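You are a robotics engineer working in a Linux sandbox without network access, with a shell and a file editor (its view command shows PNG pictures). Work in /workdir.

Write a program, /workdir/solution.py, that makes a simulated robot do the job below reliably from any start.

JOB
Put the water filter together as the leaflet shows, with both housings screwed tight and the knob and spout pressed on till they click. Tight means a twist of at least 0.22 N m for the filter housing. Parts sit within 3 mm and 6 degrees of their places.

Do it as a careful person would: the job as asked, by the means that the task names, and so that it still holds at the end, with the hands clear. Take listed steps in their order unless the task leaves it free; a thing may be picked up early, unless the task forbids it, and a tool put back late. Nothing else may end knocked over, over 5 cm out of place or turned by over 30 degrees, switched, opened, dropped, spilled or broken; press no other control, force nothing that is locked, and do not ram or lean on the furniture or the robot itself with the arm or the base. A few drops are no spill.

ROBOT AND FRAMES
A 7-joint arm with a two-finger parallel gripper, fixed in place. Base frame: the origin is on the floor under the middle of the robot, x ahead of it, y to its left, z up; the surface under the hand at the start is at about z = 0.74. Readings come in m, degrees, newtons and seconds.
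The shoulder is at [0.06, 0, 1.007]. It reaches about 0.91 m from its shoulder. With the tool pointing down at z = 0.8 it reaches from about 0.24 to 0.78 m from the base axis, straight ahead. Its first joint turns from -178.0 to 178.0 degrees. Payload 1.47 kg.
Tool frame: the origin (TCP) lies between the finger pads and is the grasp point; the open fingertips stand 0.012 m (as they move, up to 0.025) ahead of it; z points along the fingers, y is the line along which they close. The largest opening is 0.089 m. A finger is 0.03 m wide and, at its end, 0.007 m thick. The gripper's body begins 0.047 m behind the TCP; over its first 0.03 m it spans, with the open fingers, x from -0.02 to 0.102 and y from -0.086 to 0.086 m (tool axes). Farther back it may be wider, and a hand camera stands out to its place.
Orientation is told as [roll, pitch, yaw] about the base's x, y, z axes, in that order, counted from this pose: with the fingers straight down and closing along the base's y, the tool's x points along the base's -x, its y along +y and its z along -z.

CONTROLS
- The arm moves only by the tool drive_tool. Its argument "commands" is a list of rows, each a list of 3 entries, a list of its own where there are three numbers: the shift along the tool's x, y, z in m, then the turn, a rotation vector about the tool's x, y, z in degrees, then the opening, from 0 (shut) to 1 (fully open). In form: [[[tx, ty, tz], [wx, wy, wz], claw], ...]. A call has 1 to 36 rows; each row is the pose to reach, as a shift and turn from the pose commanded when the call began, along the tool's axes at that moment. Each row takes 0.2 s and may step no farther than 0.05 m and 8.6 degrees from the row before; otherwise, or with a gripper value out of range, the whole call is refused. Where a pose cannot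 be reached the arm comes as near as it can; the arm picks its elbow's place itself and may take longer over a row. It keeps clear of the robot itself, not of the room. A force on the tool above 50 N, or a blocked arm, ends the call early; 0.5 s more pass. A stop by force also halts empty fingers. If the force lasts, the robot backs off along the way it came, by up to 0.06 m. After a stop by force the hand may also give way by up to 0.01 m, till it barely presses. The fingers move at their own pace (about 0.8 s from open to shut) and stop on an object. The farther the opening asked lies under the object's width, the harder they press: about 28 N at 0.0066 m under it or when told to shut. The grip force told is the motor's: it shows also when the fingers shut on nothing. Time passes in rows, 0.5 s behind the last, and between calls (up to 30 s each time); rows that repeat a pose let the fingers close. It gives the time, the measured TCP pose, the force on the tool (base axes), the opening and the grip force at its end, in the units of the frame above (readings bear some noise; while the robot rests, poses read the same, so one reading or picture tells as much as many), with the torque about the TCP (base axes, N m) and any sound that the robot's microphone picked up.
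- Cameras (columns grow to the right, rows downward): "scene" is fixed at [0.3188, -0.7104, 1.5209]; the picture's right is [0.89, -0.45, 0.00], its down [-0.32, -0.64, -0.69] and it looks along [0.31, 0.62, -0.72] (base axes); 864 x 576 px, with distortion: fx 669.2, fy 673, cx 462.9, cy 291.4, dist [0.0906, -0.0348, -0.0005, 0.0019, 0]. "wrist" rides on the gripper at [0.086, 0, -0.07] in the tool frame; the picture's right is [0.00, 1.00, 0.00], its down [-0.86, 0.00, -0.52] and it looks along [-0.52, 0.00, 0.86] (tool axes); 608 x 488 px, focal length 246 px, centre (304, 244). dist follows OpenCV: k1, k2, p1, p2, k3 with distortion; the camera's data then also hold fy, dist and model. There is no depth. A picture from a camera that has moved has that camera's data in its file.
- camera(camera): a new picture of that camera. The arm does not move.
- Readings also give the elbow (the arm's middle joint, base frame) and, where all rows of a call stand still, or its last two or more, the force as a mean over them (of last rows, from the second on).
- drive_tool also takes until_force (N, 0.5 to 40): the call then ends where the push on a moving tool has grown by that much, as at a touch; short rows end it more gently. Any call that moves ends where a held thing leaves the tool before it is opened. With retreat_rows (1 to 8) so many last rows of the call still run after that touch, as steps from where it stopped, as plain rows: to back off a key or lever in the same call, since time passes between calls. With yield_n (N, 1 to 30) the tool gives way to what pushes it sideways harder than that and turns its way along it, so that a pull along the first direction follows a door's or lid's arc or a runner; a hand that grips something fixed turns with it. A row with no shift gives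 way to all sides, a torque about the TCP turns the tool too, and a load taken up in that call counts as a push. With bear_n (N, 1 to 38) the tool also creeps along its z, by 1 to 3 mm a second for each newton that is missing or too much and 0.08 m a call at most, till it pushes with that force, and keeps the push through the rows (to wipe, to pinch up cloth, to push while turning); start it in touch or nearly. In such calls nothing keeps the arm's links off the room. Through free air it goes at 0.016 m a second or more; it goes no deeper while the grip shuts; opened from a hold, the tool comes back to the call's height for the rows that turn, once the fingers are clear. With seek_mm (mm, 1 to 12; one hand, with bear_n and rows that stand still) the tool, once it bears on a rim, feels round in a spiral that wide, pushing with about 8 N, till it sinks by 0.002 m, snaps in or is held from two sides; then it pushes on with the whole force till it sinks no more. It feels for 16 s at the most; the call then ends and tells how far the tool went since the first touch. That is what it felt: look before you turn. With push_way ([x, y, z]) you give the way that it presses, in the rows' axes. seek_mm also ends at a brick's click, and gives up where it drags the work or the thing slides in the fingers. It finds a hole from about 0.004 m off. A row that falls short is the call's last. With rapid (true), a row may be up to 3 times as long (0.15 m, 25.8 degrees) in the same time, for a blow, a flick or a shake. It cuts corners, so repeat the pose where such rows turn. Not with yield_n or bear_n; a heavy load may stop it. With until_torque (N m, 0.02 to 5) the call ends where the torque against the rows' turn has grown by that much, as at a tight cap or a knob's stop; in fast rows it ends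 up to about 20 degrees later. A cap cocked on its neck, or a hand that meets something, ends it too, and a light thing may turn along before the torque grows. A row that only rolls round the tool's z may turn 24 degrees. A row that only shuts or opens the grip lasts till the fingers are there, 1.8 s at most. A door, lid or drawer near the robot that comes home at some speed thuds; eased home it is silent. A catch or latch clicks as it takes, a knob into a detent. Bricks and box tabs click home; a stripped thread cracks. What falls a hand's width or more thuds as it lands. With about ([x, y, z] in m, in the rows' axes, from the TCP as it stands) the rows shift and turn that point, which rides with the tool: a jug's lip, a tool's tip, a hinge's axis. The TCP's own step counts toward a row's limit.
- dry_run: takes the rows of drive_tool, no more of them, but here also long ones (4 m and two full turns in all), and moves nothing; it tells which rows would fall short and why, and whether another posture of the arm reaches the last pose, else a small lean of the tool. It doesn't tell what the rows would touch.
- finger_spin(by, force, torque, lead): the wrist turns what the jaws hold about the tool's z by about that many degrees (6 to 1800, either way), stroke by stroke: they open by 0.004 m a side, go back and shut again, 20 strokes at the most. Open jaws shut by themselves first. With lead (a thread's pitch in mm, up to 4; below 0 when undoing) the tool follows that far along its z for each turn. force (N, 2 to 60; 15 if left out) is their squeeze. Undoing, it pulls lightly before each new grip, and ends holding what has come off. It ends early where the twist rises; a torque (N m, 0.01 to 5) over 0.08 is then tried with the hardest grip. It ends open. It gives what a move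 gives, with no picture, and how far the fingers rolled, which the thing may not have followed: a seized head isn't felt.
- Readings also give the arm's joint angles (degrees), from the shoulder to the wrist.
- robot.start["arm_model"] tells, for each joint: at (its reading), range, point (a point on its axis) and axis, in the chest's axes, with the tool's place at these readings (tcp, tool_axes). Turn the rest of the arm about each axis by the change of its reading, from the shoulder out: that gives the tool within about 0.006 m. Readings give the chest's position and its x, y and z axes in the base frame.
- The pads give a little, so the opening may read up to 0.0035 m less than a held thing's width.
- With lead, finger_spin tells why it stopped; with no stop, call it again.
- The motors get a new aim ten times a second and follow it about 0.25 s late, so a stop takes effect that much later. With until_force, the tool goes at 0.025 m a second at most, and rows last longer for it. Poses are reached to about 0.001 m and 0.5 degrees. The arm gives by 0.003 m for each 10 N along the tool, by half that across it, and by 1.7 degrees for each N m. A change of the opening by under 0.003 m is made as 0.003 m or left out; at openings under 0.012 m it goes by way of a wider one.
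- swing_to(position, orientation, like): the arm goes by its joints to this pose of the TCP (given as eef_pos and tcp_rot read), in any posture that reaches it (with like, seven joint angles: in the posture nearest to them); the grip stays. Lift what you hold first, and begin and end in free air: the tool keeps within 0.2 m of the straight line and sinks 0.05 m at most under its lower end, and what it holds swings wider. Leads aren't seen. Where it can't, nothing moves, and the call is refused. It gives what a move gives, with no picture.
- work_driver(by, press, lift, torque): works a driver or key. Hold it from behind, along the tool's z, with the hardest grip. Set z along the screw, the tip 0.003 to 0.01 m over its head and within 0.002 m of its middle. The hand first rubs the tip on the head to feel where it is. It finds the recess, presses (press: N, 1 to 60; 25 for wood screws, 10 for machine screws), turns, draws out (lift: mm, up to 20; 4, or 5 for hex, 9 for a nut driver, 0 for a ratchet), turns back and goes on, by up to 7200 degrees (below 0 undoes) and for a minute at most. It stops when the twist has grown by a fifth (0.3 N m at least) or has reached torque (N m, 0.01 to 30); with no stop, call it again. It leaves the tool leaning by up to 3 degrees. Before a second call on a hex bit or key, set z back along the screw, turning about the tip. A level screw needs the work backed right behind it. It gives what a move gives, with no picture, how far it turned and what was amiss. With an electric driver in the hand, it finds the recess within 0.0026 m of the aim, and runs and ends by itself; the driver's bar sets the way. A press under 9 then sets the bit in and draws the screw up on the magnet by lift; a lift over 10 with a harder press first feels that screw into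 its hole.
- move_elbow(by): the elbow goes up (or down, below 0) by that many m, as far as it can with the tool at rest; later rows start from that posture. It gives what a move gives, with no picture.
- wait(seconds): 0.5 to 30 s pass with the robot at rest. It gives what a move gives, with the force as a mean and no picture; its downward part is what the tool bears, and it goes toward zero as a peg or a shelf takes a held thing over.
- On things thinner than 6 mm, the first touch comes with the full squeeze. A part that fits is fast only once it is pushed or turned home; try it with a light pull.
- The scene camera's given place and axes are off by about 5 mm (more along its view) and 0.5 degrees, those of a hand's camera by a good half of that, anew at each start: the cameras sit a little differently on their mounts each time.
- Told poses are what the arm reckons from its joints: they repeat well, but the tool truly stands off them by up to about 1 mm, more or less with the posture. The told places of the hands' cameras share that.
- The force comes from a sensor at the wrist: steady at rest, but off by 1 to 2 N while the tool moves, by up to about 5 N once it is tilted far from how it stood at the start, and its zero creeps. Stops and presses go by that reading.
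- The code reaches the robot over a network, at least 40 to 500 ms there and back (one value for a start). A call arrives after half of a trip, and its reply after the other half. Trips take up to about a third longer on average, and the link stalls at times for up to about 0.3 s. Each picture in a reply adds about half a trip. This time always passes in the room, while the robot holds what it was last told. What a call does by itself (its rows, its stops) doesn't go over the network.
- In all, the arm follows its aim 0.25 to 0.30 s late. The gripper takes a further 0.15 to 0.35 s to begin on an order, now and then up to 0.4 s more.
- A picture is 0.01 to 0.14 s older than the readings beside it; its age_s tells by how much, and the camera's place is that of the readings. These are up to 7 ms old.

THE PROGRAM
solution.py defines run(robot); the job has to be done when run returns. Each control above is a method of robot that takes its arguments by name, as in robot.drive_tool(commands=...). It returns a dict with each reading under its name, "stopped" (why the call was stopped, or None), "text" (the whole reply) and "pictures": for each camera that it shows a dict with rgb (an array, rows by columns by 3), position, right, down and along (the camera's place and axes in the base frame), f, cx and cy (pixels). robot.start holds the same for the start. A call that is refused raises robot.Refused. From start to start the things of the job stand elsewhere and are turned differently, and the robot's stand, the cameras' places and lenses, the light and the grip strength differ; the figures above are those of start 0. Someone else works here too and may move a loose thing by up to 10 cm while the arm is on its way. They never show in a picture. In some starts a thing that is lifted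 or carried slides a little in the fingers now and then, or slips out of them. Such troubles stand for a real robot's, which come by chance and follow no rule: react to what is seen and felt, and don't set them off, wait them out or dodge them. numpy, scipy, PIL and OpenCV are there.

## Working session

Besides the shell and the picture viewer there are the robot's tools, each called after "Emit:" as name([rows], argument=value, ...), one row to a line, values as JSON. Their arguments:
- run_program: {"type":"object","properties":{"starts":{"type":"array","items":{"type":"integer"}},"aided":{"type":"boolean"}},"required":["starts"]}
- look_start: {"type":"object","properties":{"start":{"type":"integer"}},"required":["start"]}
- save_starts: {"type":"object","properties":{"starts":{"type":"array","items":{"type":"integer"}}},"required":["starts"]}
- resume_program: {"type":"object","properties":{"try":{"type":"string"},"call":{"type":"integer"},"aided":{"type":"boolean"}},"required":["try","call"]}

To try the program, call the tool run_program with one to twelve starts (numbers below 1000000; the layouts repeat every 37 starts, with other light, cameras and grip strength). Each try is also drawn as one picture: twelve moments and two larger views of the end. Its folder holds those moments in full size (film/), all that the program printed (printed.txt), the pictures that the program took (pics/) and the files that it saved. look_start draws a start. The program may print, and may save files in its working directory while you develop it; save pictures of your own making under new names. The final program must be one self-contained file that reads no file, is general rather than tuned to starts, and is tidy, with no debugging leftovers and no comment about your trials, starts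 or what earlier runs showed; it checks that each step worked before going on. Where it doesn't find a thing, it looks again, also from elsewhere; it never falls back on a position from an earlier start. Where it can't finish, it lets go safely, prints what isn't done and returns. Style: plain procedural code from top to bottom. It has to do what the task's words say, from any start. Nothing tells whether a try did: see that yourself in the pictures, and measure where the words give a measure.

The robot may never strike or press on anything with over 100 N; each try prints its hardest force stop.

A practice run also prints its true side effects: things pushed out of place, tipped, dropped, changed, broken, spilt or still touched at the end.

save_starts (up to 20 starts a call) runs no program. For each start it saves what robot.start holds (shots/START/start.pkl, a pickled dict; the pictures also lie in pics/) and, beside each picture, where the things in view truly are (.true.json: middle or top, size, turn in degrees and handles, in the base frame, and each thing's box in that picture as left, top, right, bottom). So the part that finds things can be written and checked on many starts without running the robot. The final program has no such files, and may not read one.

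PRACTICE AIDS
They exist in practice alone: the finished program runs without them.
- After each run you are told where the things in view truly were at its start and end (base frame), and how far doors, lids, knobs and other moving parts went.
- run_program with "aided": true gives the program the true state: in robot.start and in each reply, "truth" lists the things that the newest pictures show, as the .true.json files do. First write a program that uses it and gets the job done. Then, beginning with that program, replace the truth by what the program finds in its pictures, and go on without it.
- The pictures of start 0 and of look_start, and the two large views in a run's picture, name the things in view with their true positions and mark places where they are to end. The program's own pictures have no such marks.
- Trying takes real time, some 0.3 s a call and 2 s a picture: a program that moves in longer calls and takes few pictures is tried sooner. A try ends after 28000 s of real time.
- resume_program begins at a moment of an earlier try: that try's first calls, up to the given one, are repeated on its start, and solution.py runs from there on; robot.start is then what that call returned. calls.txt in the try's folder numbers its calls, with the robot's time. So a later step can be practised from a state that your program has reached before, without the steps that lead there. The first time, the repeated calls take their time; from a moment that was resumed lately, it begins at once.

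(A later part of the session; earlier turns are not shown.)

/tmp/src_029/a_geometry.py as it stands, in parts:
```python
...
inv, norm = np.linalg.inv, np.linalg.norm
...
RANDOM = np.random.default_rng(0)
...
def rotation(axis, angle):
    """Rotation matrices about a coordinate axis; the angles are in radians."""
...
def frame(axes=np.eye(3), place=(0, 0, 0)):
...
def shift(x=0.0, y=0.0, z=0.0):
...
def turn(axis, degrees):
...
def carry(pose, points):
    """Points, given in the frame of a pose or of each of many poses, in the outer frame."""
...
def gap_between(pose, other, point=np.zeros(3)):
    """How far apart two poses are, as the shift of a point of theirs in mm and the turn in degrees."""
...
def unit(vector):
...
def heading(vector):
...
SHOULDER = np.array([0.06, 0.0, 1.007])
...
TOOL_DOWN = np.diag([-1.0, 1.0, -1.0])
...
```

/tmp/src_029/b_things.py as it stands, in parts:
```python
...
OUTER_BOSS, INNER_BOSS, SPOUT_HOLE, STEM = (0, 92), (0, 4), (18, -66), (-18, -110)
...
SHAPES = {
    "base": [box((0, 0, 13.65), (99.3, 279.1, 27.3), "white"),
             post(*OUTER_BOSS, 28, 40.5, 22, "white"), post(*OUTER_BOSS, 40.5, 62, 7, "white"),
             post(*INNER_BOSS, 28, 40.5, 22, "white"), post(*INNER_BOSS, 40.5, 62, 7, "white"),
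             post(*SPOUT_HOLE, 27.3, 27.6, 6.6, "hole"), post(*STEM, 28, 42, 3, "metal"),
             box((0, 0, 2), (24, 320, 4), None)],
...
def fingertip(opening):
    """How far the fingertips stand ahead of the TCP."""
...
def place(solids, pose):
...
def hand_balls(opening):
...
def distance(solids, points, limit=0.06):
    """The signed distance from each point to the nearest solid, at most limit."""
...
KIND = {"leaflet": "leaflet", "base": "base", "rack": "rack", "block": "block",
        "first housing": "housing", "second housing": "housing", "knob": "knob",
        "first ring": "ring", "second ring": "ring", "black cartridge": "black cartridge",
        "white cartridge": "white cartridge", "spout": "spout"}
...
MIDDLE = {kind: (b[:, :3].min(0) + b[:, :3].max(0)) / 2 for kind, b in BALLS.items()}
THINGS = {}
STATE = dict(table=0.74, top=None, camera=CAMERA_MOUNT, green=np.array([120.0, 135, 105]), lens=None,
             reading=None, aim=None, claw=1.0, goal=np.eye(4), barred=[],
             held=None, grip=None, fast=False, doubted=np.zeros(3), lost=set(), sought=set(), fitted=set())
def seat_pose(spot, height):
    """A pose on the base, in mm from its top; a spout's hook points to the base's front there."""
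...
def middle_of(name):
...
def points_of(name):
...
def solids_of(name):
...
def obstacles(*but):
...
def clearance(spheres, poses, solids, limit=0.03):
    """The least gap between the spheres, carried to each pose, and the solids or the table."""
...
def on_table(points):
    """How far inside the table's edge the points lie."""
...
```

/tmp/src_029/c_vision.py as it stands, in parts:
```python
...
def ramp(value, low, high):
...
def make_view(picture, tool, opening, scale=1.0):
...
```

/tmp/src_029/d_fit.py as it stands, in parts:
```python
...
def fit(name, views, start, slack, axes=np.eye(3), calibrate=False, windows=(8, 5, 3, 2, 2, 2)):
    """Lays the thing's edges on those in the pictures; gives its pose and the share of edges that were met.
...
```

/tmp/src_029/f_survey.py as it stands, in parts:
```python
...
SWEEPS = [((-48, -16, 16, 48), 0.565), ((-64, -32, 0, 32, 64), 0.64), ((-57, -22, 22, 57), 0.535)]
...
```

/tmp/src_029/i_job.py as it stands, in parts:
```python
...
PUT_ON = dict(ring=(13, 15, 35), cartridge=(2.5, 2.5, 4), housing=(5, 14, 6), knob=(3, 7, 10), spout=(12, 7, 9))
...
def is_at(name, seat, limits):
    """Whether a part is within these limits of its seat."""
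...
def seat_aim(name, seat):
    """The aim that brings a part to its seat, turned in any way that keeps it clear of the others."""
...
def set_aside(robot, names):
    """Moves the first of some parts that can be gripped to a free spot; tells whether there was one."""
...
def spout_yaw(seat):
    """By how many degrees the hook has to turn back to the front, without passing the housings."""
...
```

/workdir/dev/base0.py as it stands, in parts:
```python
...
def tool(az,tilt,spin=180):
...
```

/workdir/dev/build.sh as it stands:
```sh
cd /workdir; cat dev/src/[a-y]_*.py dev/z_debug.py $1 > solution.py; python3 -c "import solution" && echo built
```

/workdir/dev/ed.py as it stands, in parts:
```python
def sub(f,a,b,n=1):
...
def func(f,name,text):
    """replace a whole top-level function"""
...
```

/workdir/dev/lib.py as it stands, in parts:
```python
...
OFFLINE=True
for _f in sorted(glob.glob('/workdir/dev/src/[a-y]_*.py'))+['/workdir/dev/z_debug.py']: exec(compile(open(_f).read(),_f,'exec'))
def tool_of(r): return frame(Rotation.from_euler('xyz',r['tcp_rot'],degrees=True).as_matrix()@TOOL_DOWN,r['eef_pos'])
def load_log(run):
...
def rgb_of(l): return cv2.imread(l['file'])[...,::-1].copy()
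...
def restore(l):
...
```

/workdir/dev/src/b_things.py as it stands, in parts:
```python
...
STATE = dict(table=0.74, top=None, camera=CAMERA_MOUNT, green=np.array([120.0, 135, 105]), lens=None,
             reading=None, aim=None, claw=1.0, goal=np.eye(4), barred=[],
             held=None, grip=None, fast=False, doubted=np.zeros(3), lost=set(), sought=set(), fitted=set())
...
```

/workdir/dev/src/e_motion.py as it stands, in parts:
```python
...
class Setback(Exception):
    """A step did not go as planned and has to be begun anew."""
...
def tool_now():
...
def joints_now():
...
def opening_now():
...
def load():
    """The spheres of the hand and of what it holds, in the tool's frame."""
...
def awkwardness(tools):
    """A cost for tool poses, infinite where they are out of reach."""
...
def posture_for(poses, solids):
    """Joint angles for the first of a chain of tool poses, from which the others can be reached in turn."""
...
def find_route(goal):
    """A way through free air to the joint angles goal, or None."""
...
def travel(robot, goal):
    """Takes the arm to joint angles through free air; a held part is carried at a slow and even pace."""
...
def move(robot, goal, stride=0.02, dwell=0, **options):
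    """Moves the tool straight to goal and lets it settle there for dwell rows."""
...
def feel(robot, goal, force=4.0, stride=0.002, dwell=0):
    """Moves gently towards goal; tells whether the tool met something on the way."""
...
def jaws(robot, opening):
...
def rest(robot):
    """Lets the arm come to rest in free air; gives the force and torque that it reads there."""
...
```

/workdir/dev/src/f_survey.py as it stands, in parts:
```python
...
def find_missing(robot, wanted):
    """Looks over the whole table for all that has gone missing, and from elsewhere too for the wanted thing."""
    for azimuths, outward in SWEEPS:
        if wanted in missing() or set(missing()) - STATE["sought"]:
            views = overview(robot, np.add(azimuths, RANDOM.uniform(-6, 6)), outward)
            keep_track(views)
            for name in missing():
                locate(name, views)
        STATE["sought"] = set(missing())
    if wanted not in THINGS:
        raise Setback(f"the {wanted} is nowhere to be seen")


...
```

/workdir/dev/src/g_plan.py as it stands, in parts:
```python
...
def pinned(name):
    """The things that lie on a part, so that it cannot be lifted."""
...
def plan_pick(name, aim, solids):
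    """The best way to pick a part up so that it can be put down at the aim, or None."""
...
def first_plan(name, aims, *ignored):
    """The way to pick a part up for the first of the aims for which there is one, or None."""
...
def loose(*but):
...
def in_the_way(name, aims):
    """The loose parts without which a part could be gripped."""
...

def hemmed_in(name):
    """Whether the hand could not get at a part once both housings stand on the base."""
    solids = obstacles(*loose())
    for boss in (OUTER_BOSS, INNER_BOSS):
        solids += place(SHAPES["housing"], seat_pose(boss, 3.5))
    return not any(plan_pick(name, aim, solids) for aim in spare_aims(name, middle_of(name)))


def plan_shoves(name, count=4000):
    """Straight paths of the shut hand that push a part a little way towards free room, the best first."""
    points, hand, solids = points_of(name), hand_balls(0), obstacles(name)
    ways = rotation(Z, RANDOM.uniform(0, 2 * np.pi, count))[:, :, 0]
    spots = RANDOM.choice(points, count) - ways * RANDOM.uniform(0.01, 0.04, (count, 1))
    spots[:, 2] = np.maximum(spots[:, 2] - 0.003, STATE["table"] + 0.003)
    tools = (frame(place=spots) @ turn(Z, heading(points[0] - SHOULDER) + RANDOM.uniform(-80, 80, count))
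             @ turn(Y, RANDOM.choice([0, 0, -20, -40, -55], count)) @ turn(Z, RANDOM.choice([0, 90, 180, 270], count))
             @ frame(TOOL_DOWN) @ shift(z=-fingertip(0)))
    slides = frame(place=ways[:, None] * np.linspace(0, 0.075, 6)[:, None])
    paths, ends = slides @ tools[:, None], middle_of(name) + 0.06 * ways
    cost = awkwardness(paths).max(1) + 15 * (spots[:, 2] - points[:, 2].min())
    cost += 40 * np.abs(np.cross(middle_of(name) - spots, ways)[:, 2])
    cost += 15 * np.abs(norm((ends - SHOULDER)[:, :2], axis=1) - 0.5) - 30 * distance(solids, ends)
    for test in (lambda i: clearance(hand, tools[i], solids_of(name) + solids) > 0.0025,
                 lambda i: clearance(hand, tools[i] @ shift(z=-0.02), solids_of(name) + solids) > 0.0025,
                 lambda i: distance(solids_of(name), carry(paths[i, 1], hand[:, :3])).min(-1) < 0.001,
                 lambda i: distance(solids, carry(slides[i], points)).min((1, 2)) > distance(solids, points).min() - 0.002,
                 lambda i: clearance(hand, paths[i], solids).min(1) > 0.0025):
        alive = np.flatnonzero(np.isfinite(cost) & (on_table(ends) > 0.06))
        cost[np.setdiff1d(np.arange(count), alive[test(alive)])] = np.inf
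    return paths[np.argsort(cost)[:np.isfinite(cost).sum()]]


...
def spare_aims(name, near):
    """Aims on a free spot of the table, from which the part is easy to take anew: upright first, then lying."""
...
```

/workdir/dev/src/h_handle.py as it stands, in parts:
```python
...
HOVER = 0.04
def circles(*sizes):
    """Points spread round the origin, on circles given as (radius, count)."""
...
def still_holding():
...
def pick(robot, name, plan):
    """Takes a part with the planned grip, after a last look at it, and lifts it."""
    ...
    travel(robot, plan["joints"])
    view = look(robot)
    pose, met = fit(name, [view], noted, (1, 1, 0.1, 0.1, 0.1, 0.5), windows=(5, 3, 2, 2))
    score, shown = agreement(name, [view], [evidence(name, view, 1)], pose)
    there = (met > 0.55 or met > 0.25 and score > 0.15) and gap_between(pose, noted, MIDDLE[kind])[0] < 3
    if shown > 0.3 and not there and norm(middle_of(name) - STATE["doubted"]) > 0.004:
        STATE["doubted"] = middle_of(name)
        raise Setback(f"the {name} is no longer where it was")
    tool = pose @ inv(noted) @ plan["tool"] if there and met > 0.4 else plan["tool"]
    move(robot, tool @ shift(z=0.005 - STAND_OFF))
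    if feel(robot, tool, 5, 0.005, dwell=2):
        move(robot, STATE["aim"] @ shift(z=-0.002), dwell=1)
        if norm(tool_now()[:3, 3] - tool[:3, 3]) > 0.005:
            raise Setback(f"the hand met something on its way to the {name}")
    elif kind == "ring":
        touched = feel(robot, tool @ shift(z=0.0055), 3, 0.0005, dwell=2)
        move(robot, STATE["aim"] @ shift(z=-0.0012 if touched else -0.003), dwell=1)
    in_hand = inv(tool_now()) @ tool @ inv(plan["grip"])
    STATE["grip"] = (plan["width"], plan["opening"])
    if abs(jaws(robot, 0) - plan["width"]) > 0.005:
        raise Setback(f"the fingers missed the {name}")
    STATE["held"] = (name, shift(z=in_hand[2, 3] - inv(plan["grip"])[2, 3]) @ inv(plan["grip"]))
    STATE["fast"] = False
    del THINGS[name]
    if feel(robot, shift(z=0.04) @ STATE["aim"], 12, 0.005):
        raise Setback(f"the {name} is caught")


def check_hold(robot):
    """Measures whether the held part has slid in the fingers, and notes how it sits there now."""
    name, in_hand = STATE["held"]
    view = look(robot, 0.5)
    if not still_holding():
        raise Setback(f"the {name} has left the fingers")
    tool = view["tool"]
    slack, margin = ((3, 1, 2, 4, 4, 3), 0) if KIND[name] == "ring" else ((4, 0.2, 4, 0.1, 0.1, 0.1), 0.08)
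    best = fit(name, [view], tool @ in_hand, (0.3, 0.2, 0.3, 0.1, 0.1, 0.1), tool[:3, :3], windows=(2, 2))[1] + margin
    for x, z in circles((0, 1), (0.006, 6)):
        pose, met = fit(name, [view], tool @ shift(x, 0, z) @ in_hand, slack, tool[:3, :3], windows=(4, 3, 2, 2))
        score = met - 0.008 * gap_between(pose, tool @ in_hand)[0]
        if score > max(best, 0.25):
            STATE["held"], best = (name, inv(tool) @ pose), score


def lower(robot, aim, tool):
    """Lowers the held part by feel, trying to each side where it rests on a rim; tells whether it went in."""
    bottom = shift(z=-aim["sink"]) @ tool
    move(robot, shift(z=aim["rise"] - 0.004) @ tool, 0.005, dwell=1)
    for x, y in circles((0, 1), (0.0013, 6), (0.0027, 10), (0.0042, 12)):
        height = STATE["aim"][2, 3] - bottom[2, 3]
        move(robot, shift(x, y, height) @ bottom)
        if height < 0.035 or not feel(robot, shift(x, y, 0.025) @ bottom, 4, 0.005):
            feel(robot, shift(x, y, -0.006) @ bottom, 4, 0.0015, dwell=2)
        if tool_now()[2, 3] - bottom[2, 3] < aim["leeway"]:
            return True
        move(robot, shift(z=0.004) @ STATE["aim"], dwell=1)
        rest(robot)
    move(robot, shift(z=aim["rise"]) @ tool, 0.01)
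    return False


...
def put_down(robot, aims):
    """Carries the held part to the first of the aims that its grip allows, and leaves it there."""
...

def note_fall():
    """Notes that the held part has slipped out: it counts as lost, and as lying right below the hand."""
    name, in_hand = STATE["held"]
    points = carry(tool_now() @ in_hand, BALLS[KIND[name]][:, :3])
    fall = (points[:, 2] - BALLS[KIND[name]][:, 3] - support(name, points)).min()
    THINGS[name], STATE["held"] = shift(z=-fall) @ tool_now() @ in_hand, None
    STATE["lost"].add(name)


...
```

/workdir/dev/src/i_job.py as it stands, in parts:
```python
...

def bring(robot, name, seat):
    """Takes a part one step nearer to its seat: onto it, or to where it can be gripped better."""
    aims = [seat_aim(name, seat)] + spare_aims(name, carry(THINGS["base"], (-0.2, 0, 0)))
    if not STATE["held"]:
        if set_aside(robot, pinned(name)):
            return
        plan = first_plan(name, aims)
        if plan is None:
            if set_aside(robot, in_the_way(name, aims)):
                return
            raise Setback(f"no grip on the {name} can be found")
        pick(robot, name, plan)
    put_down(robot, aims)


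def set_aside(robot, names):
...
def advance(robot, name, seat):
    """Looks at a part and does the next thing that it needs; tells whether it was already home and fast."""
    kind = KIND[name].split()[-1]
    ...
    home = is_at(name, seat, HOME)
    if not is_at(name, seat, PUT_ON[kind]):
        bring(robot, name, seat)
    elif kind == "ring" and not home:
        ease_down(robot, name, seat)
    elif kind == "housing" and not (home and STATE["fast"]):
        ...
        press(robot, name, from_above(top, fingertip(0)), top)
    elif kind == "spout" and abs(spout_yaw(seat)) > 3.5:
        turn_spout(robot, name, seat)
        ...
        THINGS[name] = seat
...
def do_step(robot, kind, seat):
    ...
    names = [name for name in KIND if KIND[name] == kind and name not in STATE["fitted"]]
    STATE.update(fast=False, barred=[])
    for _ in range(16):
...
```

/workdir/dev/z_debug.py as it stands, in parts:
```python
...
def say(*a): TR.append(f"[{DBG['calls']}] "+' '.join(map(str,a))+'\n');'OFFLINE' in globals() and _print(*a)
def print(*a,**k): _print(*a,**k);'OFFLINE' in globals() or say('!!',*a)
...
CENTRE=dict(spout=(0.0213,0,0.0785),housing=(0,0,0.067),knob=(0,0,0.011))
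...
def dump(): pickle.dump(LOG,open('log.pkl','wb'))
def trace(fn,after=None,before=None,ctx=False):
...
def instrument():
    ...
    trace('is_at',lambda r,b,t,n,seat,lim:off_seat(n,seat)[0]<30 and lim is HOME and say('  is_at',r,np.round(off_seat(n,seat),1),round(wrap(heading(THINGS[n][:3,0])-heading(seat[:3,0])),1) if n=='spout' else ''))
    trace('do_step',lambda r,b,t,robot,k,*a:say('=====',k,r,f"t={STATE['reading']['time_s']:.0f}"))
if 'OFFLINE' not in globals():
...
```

```bash
cd /workdir && cat > /tmp/e3.py <<'E'
exec(open('/workdir/dev/ed.py').read())
sub('g_','count=4000','count=20000')
sub('h_','circles((0, 1), (0.0013, 6), (0.0027, 10), (0.0042, 12))','circles((0, 1), (0.0009, 6), (0.0018, 12), (0.0028, 14), (0.004, 12))')
sub('b_','goal=np.eye(4), barred=[],','goal=np.eye(4), barred=[], misses=0,')
sub('h_','''    tool = pose @ inv(noted) @ plan["tool"] if there and met > 0.4 else plan["tool"]
''','''    tool = pose @ inv(noted) @ plan["tool"] if there and met > 0.4 else plan["tool"]
    STATE["misses"] += 1
''')
sub('h_','''        raise Setback(f"the {name} is caught")
''','''        raise Setback(f"the {name} is caught")
    STATE["misses"] = 0
''')
sub('h_','''def note_fall():''','''def shove(robot, name):
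    """Pushes a part that cannot be gripped towards free room."""
    STATE["misses"] = 0
    path = hover(robot, name, plan_shoves(name), 0)
    if feel(robot, path[0], 5, 0.004, dwell=2):
        raise Setback(f"the hand met something beside the {name}")
    if feel(robot, path[-1], 8, 0.004):
        move(robot, shift(*0.05 * (path[0] - path[-1])[:3, 3]) @ STATE["aim"])
    feel(robot, STATE["aim"] @ shift(z=-HOVER), 10, 0.005)


def note_fall():''')
func('h_','hover','''
def hover(robot, name, paths, opening, costs=0.0):
    """Goes to just behind the start of the handiest of some paths of the tool at a part, and gives that path."""
    jaws(robot, opening)
    room = clearance(hand_balls(opening), paths, obstacles(name, "base")).min(1)
    costs = np.where(room > 0.003, costs + awkwardness(paths).mean(1) + ramp(-room, -0.015, 0), np.inf)
    for path in paths[np.argsort(costs)[:np.isfinite(costs).sum()]]:
        joints = posture_for([path[0] @ shift(z=-HOVER), *path[::4], path[-1]], obstacles())
        if joints is not None and find_route(joints):
            travel(robot, joints)
            rest(robot)
            return path
    raise Setback(f"no way to the {name}")
''')
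sub('h_','''    path = hover(robot, name, plan_shoves(name), 0)
''','''    paths, costs = plan_shoves(name)
    path = hover(robot, name, paths, 0, costs)
''')
func('g_','plan_shoves','''
def plan_shoves(name, count=20000):
    """Straight paths of the shut hand that push a part a little way towards free room, and their costs."""
    points, middle, hand, solids = points_of(name), middle_of(name), hand_balls(0), obstacles(name)
    ways = rotation(Z, RANDOM.uniform(0, 2 * np.pi, count))[:, :, 0]
    spots = RANDOM.choice(points, count) - ways * RANDOM.uniform(0.01, 0.04, (count, 1))
    spots[:, 2] = np.maximum(spots[:, 2] - 0.003, STATE["table"] + 0.003)
    tools = (frame(place=spots) @ turn(Z, heading(middle - SHOULDER) + RANDOM.uniform(-80, 80, count))
             @ turn(Y, RANDOM.choice([0, 0, -20, -40, -55], count)) @ turn(Z, RANDOM.choice([0, 90, 180, 270], count))
             @ frame(TOOL_DOWN) @ shift(z=-fingertip(0)))
    slides = frame(place=ways[:, None] * np.linspace(0, 0.075, 6)[:, None])
    paths, ends = slides @ tools[:, None], middle + 0.06 * ways
    costs = 15 * spots[:, 2] + 40 * np.abs(np.cross(middle - spots, ways)[:, 2]) - 30 * distance(solids, ends)
    costs += 15 * np.abs(norm((ends - SHOULDER)[:, :2], axis=1) - 0.5)
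    good = np.flatnonzero(np.isfinite(awkwardness(paths).max(1)) & (on_table(ends) > 0.06))
    good = good[distance(solids, carry(slides[good], points)).min((1, 2)) > distance(solids, points).min() - 0.002]
    for back in (0, 0.02):
        good = good[clearance(hand, tools[good] @ shift(z=-back), obstacles()) > 0.0025]
    good = good[distance(solids_of(name), carry(paths[good, 1], hand[:, :3])).min(1) < 0.001]
    good = good[clearance(hand, paths[good], solids).min(1) > 0.0025]
    return paths[good], costs[good]
''')
func('i_','bring','''
def bring(robot, name, seat):
    """Takes a part one step nearer to its seat: onto it, or to where it can be gripped better."""
    aims = [seat_aim(name, seat)] + spare_aims(name, carry(THINGS["base"], (-0.2, 0, 0)))
    if not STATE["held"]:
        if STATE["misses"] > 1:
            return shove(robot, name)
        if set_aside(robot, pinned(name)):
            return None
        plan = first_plan(name, aims)
        if plan is None:
            return set_aside(robot, in_the_way(name, aims)) or shove(robot, name)
        pick(robot, name, plan)
    return put_down(robot, aims)
''')
sub('i_','''    if not is_at(name, seat, PUT_ON[kind]):
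        bring(robot, name, seat)
''','''    if not is_at(name, seat, PUT_ON[kind]):
        if kind not in ("cartridge", "housing") or not set_aside(robot, hemmed_in(name)):
            bring(robot, name, seat)
''')
func('g_','hemmed_in','''
def hemmed_in(*but):
    """The loose parts that the hand could not get at once both housings stand on the base."""
    solids = obstacles(*loose())
    for boss in (OUTER_BOSS, INNER_BOSS):
        solids += place(SHAPES["housing"], seat_pose(boss, 3.5))
    near = [name for name in loose(*but) if norm(middle_of(name) - seat_pose(INNER_BOSS, 0)[:3, 3]) < 0.35]
    return [name for name in near if KIND[name] in ("housing", "knob", "spout") and name not in STATE["lost"]
            and not any(plan_pick(name, aim, solids) for aim in spare_aims(name, middle_of(name)))]
''')
sub('i_','abs(spout_yaw(seat)) > 3.5','abs(spout_yaw(seat)) > 3')
sub('i_','''    for azimuths, outward in SWEEPS:
        try:
            survey''','''    for azimuths, outward in SWEEPS * 2:
        try:
            survey''')
sub('i_','STATE.update(fast=False, barred=[])','STATE.update(fast=False, barred=[], misses=0)')
E
python3 /tmp/e3.py; cat /tmp/t23.py /tmp/t24.py
```

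```text
exec(open('/workdir/dev/t_slide.py').read())
# collect raw results so that decision rules can be compared quickly
rng=np.random.default_rng(1);out=[]
for run,l,n,nom in cases():
    if KIND[n]=='ring': continue
    restore(l);v=make_view(dict(l['pic'],rgb=rgb_of(l)),tool_now(),opening_now(),0.5);tool=v['tool']
    for slid in (0,1,1):
        a=rng.uniform(0,6.28);r=rng.uniform(0.003,0.009)*slid
        h=shift(r*np.cos(a),0,r*np.sin(a))@nom
        m0=fit(n,[v],tool@h,(0.3,0.2,0.3,0.1,0.1,0.1),tool[:3,:3],windows=(2,2))[1]
        res=[]
        for x,z in [(0,0)]+[(0.006*np.cos(a),0.006*np.sin(a)) for a in np.arange(6)*np.pi/3]:
            pose,met=fit(n,[v],tool@shift(x,0,z)@h,(4,0.2,4,0.1,0.1,0.1),tool[:3,:3],windows=(4,3,2,2))
            res.append((met,gap_between(pose,tool@h)[0],(inv(nom)@inv(tool)@pose)[:3,3]*1e3))
        out.append((KIND[n].split()[-1],slid,m0,(inv(nom)@h)[:3,3]*1e3,res,run,l['call']))
pickle.dump(out,open('/tmp/hold.pkl','wb'))
import pickle,numpy as np
out=pickle.load(open('/tmp/hold.pkl','rb'))
for k in ('cartridge','knob','housing','spout'):
  print(k)
  for margin,per in ((0,0.008),(0.04,0.008),(0.08,0.008),(0.12,0.008),(0.04,0.02),(0.08,0.02),(0.16,0.008)):
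    s=f'  {margin} {per}'
    for slid in (0,1):
        E=[]
        for kk,sl,m0,e0,res,run,call in out:
            if kk!=k or sl!=slid: continue
            c=[(m0+margin,e0)]+[(m-per*d,e) for m,d,e in res]
            e=max(c,key=lambda x:x[0])[1];E.append((np.hypot(*e[:2]),abs(e[2])))
        E=np.array(E);s+=f' | slid{slid} n={len(E)} aside {np.round(np.percentile(E[:,0],[50,90,100]),1)} along {np.round(np.percentile(E[:,1],[90,100]),1)}'
    print(s)
```

```bash
cd /workdir && cat dev/t_slide.py | head -20; cat > /tmp/t45.py <<'E'
exec(open('/workdir/dev/lib.py').read())
out=[]
for run in sorted(os.listdir('runs')):
    if run[:3] not in('019','024','029'): continue
    for l in load_log(run):
        if l['ctx'][0]!='check_hold' or not l['state']['held']: continue
        restore(l);n,h=STATE['held']
        if KIND[n]=='ring' or not still_holding(): continue
        v=make_view(dict(l['pic'],rgb=rgb_of(l)),tool_now(),opening_now(),0.5);tool=v['tool']
        k=KIND[n].split()[0];c=[np.array(t['centre']) for t in l['truth'] or [] if k in t['name']]
        if not c: continue
        err=lambda pose:min(norm(x-carry(pose,CENTRE.get(k,MIDDLE[KIND[n]]))) for x in c)*1e3
        m0=fit(n,[v],tool@h,(0.3,0.2,0.3,0.1,0.1,0.1),tool[:3,:3],windows=(2,2))[1]
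        down=-unit(tool[2,[0,2]]);res=[]
        for x,z in circles((0,1),(0.006,6))+[down*d for d in (0.013,0.02,0.027,0.034,0.041)]:
            pose,met=fit(n,[v],tool@shift(x,0,z)@h,(4,0.2,4,0.1,0.1,0.1),tool[:3,:3],windows=(4,3,2,2))
            res.append((met,gap_between(pose,tool@h)[0],err(pose)))
        out.append((KIND[n].split()[-1],m0,err(tool@h),np.array(res),run,l['call']))
pickle.dump(out,open('/tmp/hold2.pkl','wb'))
E
time python3 /tmp/t45.py; cat > /tmp/t46.py <<'E'
import pickle,numpy as np
out=pickle.load(open('/tmp/hold2.pkl','rb'));print(len(out))
for k,m0,e0,res,run,call in out:
    far=res[7:][np.argmax(res[7:,0])];near=res[:7][np.argmax(res[:7,0])]
    if e0>5 or (far[0]>max(m0+0.08,near[0]) and far[1]>9): print(k,run,call,f'm0 {m0:.2f} e0 {e0:.1f} near',np.round(near,2),'far',np.round(far,2))
E
python3 /tmp/t46.py
```

```text
exec(open('/workdir/dev/lib.py').read())
import collections
def cases(step=1):
    out=[]
    for run in sorted(os.listdir('runs')):
        if run<'018' or run[:3] in('020','021','022','023') or not os.path.exists(f'runs/{run}/trace.txt'): continue
        L=load_log(run);nom=None
        for l in L:
            if l['ctx'][0]!='check_hold' or not l['state']['held']: nom=None;continue
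            n,h=l['state']['held'];nom=h if nom is None else nom
            if (run,l['call']) in(('024_start10',158),('024_start10',161),('024_start8',154),('024_start9',68)): continue
            out.append((run,l,n,nom))
    return out[::step]
def evaluate(est,kinds,scale=0.5,step=1,verbose=False):
    R=collections.defaultdict(list);rng=np.random.default_rng(1)
    for run,l,n,nom in cases(step):
        k=KIND[n].split()[-1] if 'cart' not in n else n
        if k.split()[-1] not in kinds: continue
        restore(l);v=make_view(dict(l['pic'],rgb=rgb_of(l)),tool_now(),opening_now(),scale)
        for slid in (0,1):
321
spout 024_start10 460 m0 0.34 e0 3.4 near [0.46 7.78 4.88] far [ 0.54 27.79 24.7 ]
spout 024_start13 414 m0 0.29 e0 0.9 near [0.5  5.04 4.49] far [ 0.56 13.54 13.  ]
spout 024_start13 418 m0 0.48 e0 18.9 near [ 0.44  0.96 19.74] far [ 0.31  9.24 20.67]
spout 024_start13 540 m0 0.46 e0 18.7 near [ 0.44  4.49 16.48] far [ 0.3   8.93 20.75]
spout 024_start13 547 m0 0.48 e0 18.4 near [ 0.51  3.26 21.61] far [ 0.33 11.27 29.44]
cartridge 029_start15 266 m0 0.42 e0 25.5 near [ 0.46  5.84 31.27] far [ 0.73 25.66  1.39]
cartridge 029_start15 291 m0 0.41 e0 25.9 near [ 0.43  5.01 20.98] far [ 0.67 25.94  0.88]
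cartridge 029_start15 435 m0 0.37 e0 24.8 near [ 0.42  6.87 17.97] far [ 0.66 26.56  2.84]
cartridge 029_start19 169 m0 0.35 e0 42.5 near [ 0.41  5.4  37.09] far [ 0.78 42.8   1.49]
cartridge 029_start19 292 m0 0.42 e0 10.8 near [0.68 9.93 1.45] far [ 0.68 10.23  1.49]
housing 029_start19 761 m0 0.45 e0 13.6 near [0.59 8.59 5.32] far [ 0.64 14.78  1.73]
housing 029_start19 764 m0 0.44 e0 13.7 near [0.6  9.01 5.07] far [ 0.65 14.74  1.2 ]
housing 029_start19 767 m0 0.61 e0 5.0 near [0.69 5.64 0.9 ] far [ 0.53 14.88 10.17]
housing 029_start19 804 m0 0.27 e0 27.9 near [ 0.4   5.29 23.32] far [ 0.65 28.33  0.82]
housing 029_start19 807 m0 0.42 e0 22.7 near [ 0.43  4.1  18.6 ] far [ 0.69 23.54  1.24]
spout 029_start8 590 m0 0.43 e0 1.4 near [0.53 7.68 7.28] far [ 0.63 11.41 11.  ]
real	1m36.364s
user	1m32.942s
sys	0m0.377s
```

```bash
cd /workdir && cat > /tmp/e4.py <<'E'
exec(open('/workdir/dev/ed.py').read())
sub('h_','''    for x, z in circles((0, 1), (0.006, 6)):
''','''    starts = circles((0, 1), (0.006, 6))
    if KIND[name].endswith(("cartridge", "housing")):
        starts += [-unit(tool[2, [X, Z]]) * sag for sag in np.arange(0.013, 0.05, 0.007)]
    for x, z in starts:
''')
sub('h_','met - 0.008 * gap_between(pose, tool @ in_hand)[0]','met - 0.008 * min(gap_between(pose, tool @ in_hand)[0], 10)')
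sub('/workdir/dev/z_debug.py',"    trace('do_step',","""    def b_swing(robot,q,*a):
        if STATE['held'] and not a: say('  corrective swing',np.round(np.degrees(joints_now()-q)))
    trace('swing',None,b_swing)
    trace('shove',lambda r,b,t,*a:say('shoved'),lambda robot,n:say('shove',n))
    trace('hemmed_in',lambda r,b,t,*a:r and say('hemmed',r,f'{t:.0f}s'))
    trace('do_step',""")
E
python3 /tmp/e4.py; bash dev/build.sh
```

```text
built
```

Emit:
run_program(starts=[16,19,20], aided=true)

```text
start 16: the program ran to its end; ended at 1028 s after 513 calls; force stops 0; side effects: none; picture: runs/030_start16/film.png
truly, at the start (base frame, m): sealing ring middle [0.54, -0.145, 0.754], turned -90.0 degrees; white filter cartridge middle [0.558, 0.475, 0.787], turned -90.0 degrees; sealing ring middle [0.541, -0.232, 0.754], turned -86.0 degrees; black filter cartridge middle [0.531, 0.558, 0.787], turned -85.0 degrees; filter housing middle [0.508, 0.191, 0.768], turned -142.0 degrees; filter housing middle [0.426, 0.401, 0.768], turned -25.0 degrees; spout middle [0.766, 0.114, 0.751], turned -37.0 degrees; tap knob middle [0.733, -0.05, 0.751], turned -98.0 degrees
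truly, at the end (base frame, m): sealing ring middle [0.59, 0.192, 0.77], turned -98.0 degrees; white filter cartridge middle [0.59, 0.192, 0.83], turned -87.0 degrees; sealing ring middle [0.59, 0.105, 0.77], turned -81.0 degrees; black filter cartridge middle [0.591, 0.105, 0.83], turned -90.0 degrees; filter housing middle [0.59, 0.192, 0.839], turned 149.0 degrees; filter housing middle [0.59, 0.104, 0.839], turned -103.0 degrees; spout middle [0.587, 0.034, 0.831], turned -91.0 degrees; tap knob middle [0.572, -0.01, 0.779], turned -99.0 degrees
the filter is put together
cpu 105 pics 82

start 19: the program ran to its end; ended at 1043 s after 532 calls; force stops 0; side effects: none; picture: runs/030_start19/film.png
truly, at the start (base frame, m): sealing ring middle [0.54, -0.195, 0.754], turned -90.0 degrees; white filter cartridge middle [0.439, 0.057, 0.787], turned -62.0 degrees; sealing ring middle [0.539, -0.288, 0.754], turned -90.0 degrees; black filter cartridge middle [0.47, 0.218, 0.787], turned -96.0 degrees; filter housing middle [0.69, 0.022, 0.768], turned 34.0 degrees; filter housing middle [0.642, 0.282, 0.768], turned 59.0 degrees; spout middle [0.782, -0.166, 0.751], turned -98.0 degrees; tap knob middle [0.515, -0.079, 0.751], turned 143.0 degrees
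truly, at the end (base frame, m): sealing ring middle [0.59, 0.142, 0.77], turned -159.0 degrees; white filter cartridge middle [0.59, 0.142, 0.83], turned -57.0 degrees; sealing ring middle [0.59, 0.054, 0.77], turned -81.0 degrees; black filter cartridge middle [0.59, 0.054, 0.83], turned -97.0 degrees; filter housing middle [0.59, 0.054, 0.839], turned -91.0 degrees; filter housing middle [0.59, 0.142, 0.839], turned 98.0 degrees; spout middle [0.587, -0.015, 0.831], turned -93.0 degrees; tap knob middle [0.572, -0.06, 0.779], turned 143.0 degrees
trying again: it found no way there; nothing moved
trying again: stopped in row 8: the held thing left the tool; the commanded pose is now the measured one
the filter is put together
cpu 117 pics 88

start 20: the program ran to its end; ended at 1336 s after 607 calls; force stops 0; side effects: none; picture: runs/030_start20/film.png
truly, at the start (base frame, m): sealing ring middle [0.315, -0.591, 0.754], turned -135.0 degrees; white filter cartridge middle [0.373, -0.365, 0.787], turned -68.0 degrees; sealing ring middle [0.251, -0.654, 0.754], turned -135.0 degrees; black filter cartridge middle [0.637, -0.267, 0.787], turned 155.0 degrees; filter housing middle [0.487, -0.278, 0.768], turned 32.0 degrees; filter housing middle [0.717, -0.48, 0.768], turned -155.0 degrees; spout middle [0.639, -0.417, 0.751], turned 35.0 degrees; tap knob middle [0.136, -0.539, 0.751], turned 10.0 degrees
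truly, at the end (base frame, m): sealing ring middle [0.588, -0.387, 0.77], turned -135.0 degrees; white filter cartridge middle [0.589, -0.388, 0.83], turned -62.0 degrees; sealing ring middle [0.526, -0.45, 0.77], turned -149.0 degrees; black filter cartridge middle [0.526, -0.45, 0.83], turned 159.0 degrees; filter housing middle [0.588, -0.388, 0.839], turned 47.0 degrees; filter housing middle [0.526, -0.45, 0.839], turned -151.0 degrees; spout middle [0.474, -0.497, 0.831], turned -135.0 degrees; tap knob middle [0.433, -0.518, 0.779], turned 15.0 degrees
trying again: the hand met something on its way to the spout
the filter is put together
cpu 127 pics 97
```

```bash
cd /workdir && grep -h "corrective" runs/030_*/trace.txt | cut -c1-90; grep -n -B3 -A10 "met something" runs/030_start20/trace.txt | cut -c1-170; grep -A12 "left the tool" runs/030_start19/trace.txt | cut -c1-170
```

```text
[69]   corrective swing [-10.   1.  11.  -0.  -7.   0.   5.]
[110]   corrective swing [-8.  0.  9. -0. -4.  0.  3.]
[248]   corrective swing [-11.   0.  12.  -0.  -1.   1.   1.]
[308]   corrective swing [ 17.  -0. -17.   0.   1.  -0.  -0.]
[310]   corrective swing [ 44.   1. -46.  -0.   6.   4.  -3.]
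[447]   corrective swing [-8.  1. 13.  1. -7. -3.  4.]
[450]   corrective swing [-9.  4. 13.  1. -9. -7.  4.]
[171]   corrective swing [-11.   0.  12.   0.  -4.  -0.   3.]
[250]   corrective swing [ 10.   0. -11.  -0.   3.  -0.  -2.]
[292]   corrective swing [-8. -0. 10. -1. -4.  3.  2.]
[351]   corrective swing [-11.   1.  13.   0.  -5.  -3.   2.]
[193]   corrective swing [-11.   2.  16.  -0.  -9.  -0.   5.]
[331]   corrective swing [-17.   1.  19.   1.  -4.  -2.   2.]
[391]   corrective swing [ 12.   3. -16.  -1.   6.   5.  -2.]
[393]   corrective swing [ 19.   1. -22.   1.   5.   7.   1.]
[534]   corrective swing [ 14.  -0. -14.  -0.  -2.   1.   1.]
[536]   corrective swing [ 30.   1. -33.  -1.   8.   3.  -5.]
31-[154] inspect 2s spout at [ 0.6377 -0.412   0.7513] tilt 95.8 err [ 1.3  1.4 -0.1] true tilt 95 yaw 35.0
32-[154] plan spout seat=False 2s cost 2.32 w 0.009/0.025 lean 120 tcp [ 0.     19.8779 71.1158] tilt 24 yz -0.01 xz 0.41 spare 0.015
33-[160]     drive_tool stopped in row 12: dF was ask  z=0.7795 F=[1.2, -0.7, -0.9] w=0.024
34:[161] !! trying again: the hand met something on its way to the spout
35-[171] inspect 1s white cartridge at [ 0.373  -0.3643  0.7878] tilt 0.0 err [-0.   0.7  0.8] true tilt 0 yaw -68.0
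36-[171] plan first housing seat=False 1s cost 5.43 w 0.032/0.039 lean 90 tcp [ 17.4847   0.     132.    ] tilt 50 yz 0.77 xz -0.00 spare 0.015
37-[171] plan second housing seat=False 1s cost 1.51 w 0.056/0.072 lean 40 tcp [ 9.3667  0.     68.1628] tilt 50 yz 0.00 xz 0.77 spare 0.282
38-[171] plan spout seat=False 2s None
39-[171] hemmed ['spout'] 5s
40-[181] inspect 2s spout at [ 0.6378 -0.4117  0.7516] tilt 96.0 err [1.3 1.6 0.2] true tilt 95 yaw 35.0
41-[181] plan spout seat=False 2s cost 2.63 w 0.009/0.025 lean 120 tcp [ 0.     19.8779 71.1158] tilt 24 yz 0.02 xz -0.41 spare 0.014
42-[189] picked met 0.51 w 0.0088 dz -0.3
43-[191] hold met 0.63/0.65 w 0.0088 d [-0.   0.2 -0.6  0.  -0.   0. ]  err [1.2 1.  0.3] true tilt 95 yaw 34.0
44-[191] place seat=False 0s tilt 26 yz -0.00 xz -0.44 spare 0.099
[73]     drive_tool stopped in row 8: the held thing left the tool; the commanded pose is   z=0.8838 F=[0.5, 0.3, -0.3] w=0.0
[73] !! trying again: stopped in row 8: the held thing left the tool; the commanded pose is now the measured one
[76] find_missing second ring ['second ring']
[95] inspect 3s second ring at [ 0.4813 -0.0211  0.7422] tilt 0.0 
[95] plan second ring seat=True 0s cost 0.60 w 0.011/0.022 lean 0 tcp [ 0.     22.4    27.8465] tilt 0 yz -0.00 xz -0.00 spare 0.303
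[103]     drive_tool stopped in row 9: dF was aske  z=0.7646 F=[0.4, 0.7, -0.3] w=0.022
[106] picked met 0.91 w 0.0105 dz -2.3
[108] hold met 0.82/0.82 w 0.0105 d [-0.3 -0.1  0.5  0.6 -1.  -0. ]  err [-0.   0.8 -0.4] true tilt 180 yaw 177.0
[108] place seat=True 0s tilt 0 yz 0.00 xz -0.00 spare 0.169
[111] hold met 0.81/0.81 w 0.0105 d [-0.2 -0.1  0.3  0.3 -1.2 -0. ]  err [-0.8  0.4  0.1] true tilt 180 yaw -157.0
[114]     drive_tool stopped in row 22: dF was ask  z=0.8188 F=[0.0, 0.2, 0.0] w=0.01
[114] lowered True [ 0.1  0.3 -2.5] F [0.0, 0.2, 0.0]
[125] inspect 1s second ring at [0.5886 0.1424 0.7773] tilt 14.9 err [-0.4  0.4  0.3] true tilt 165 yaw -160.0
[125]   is_at False [ 0.3  7.2 14.9] 
```

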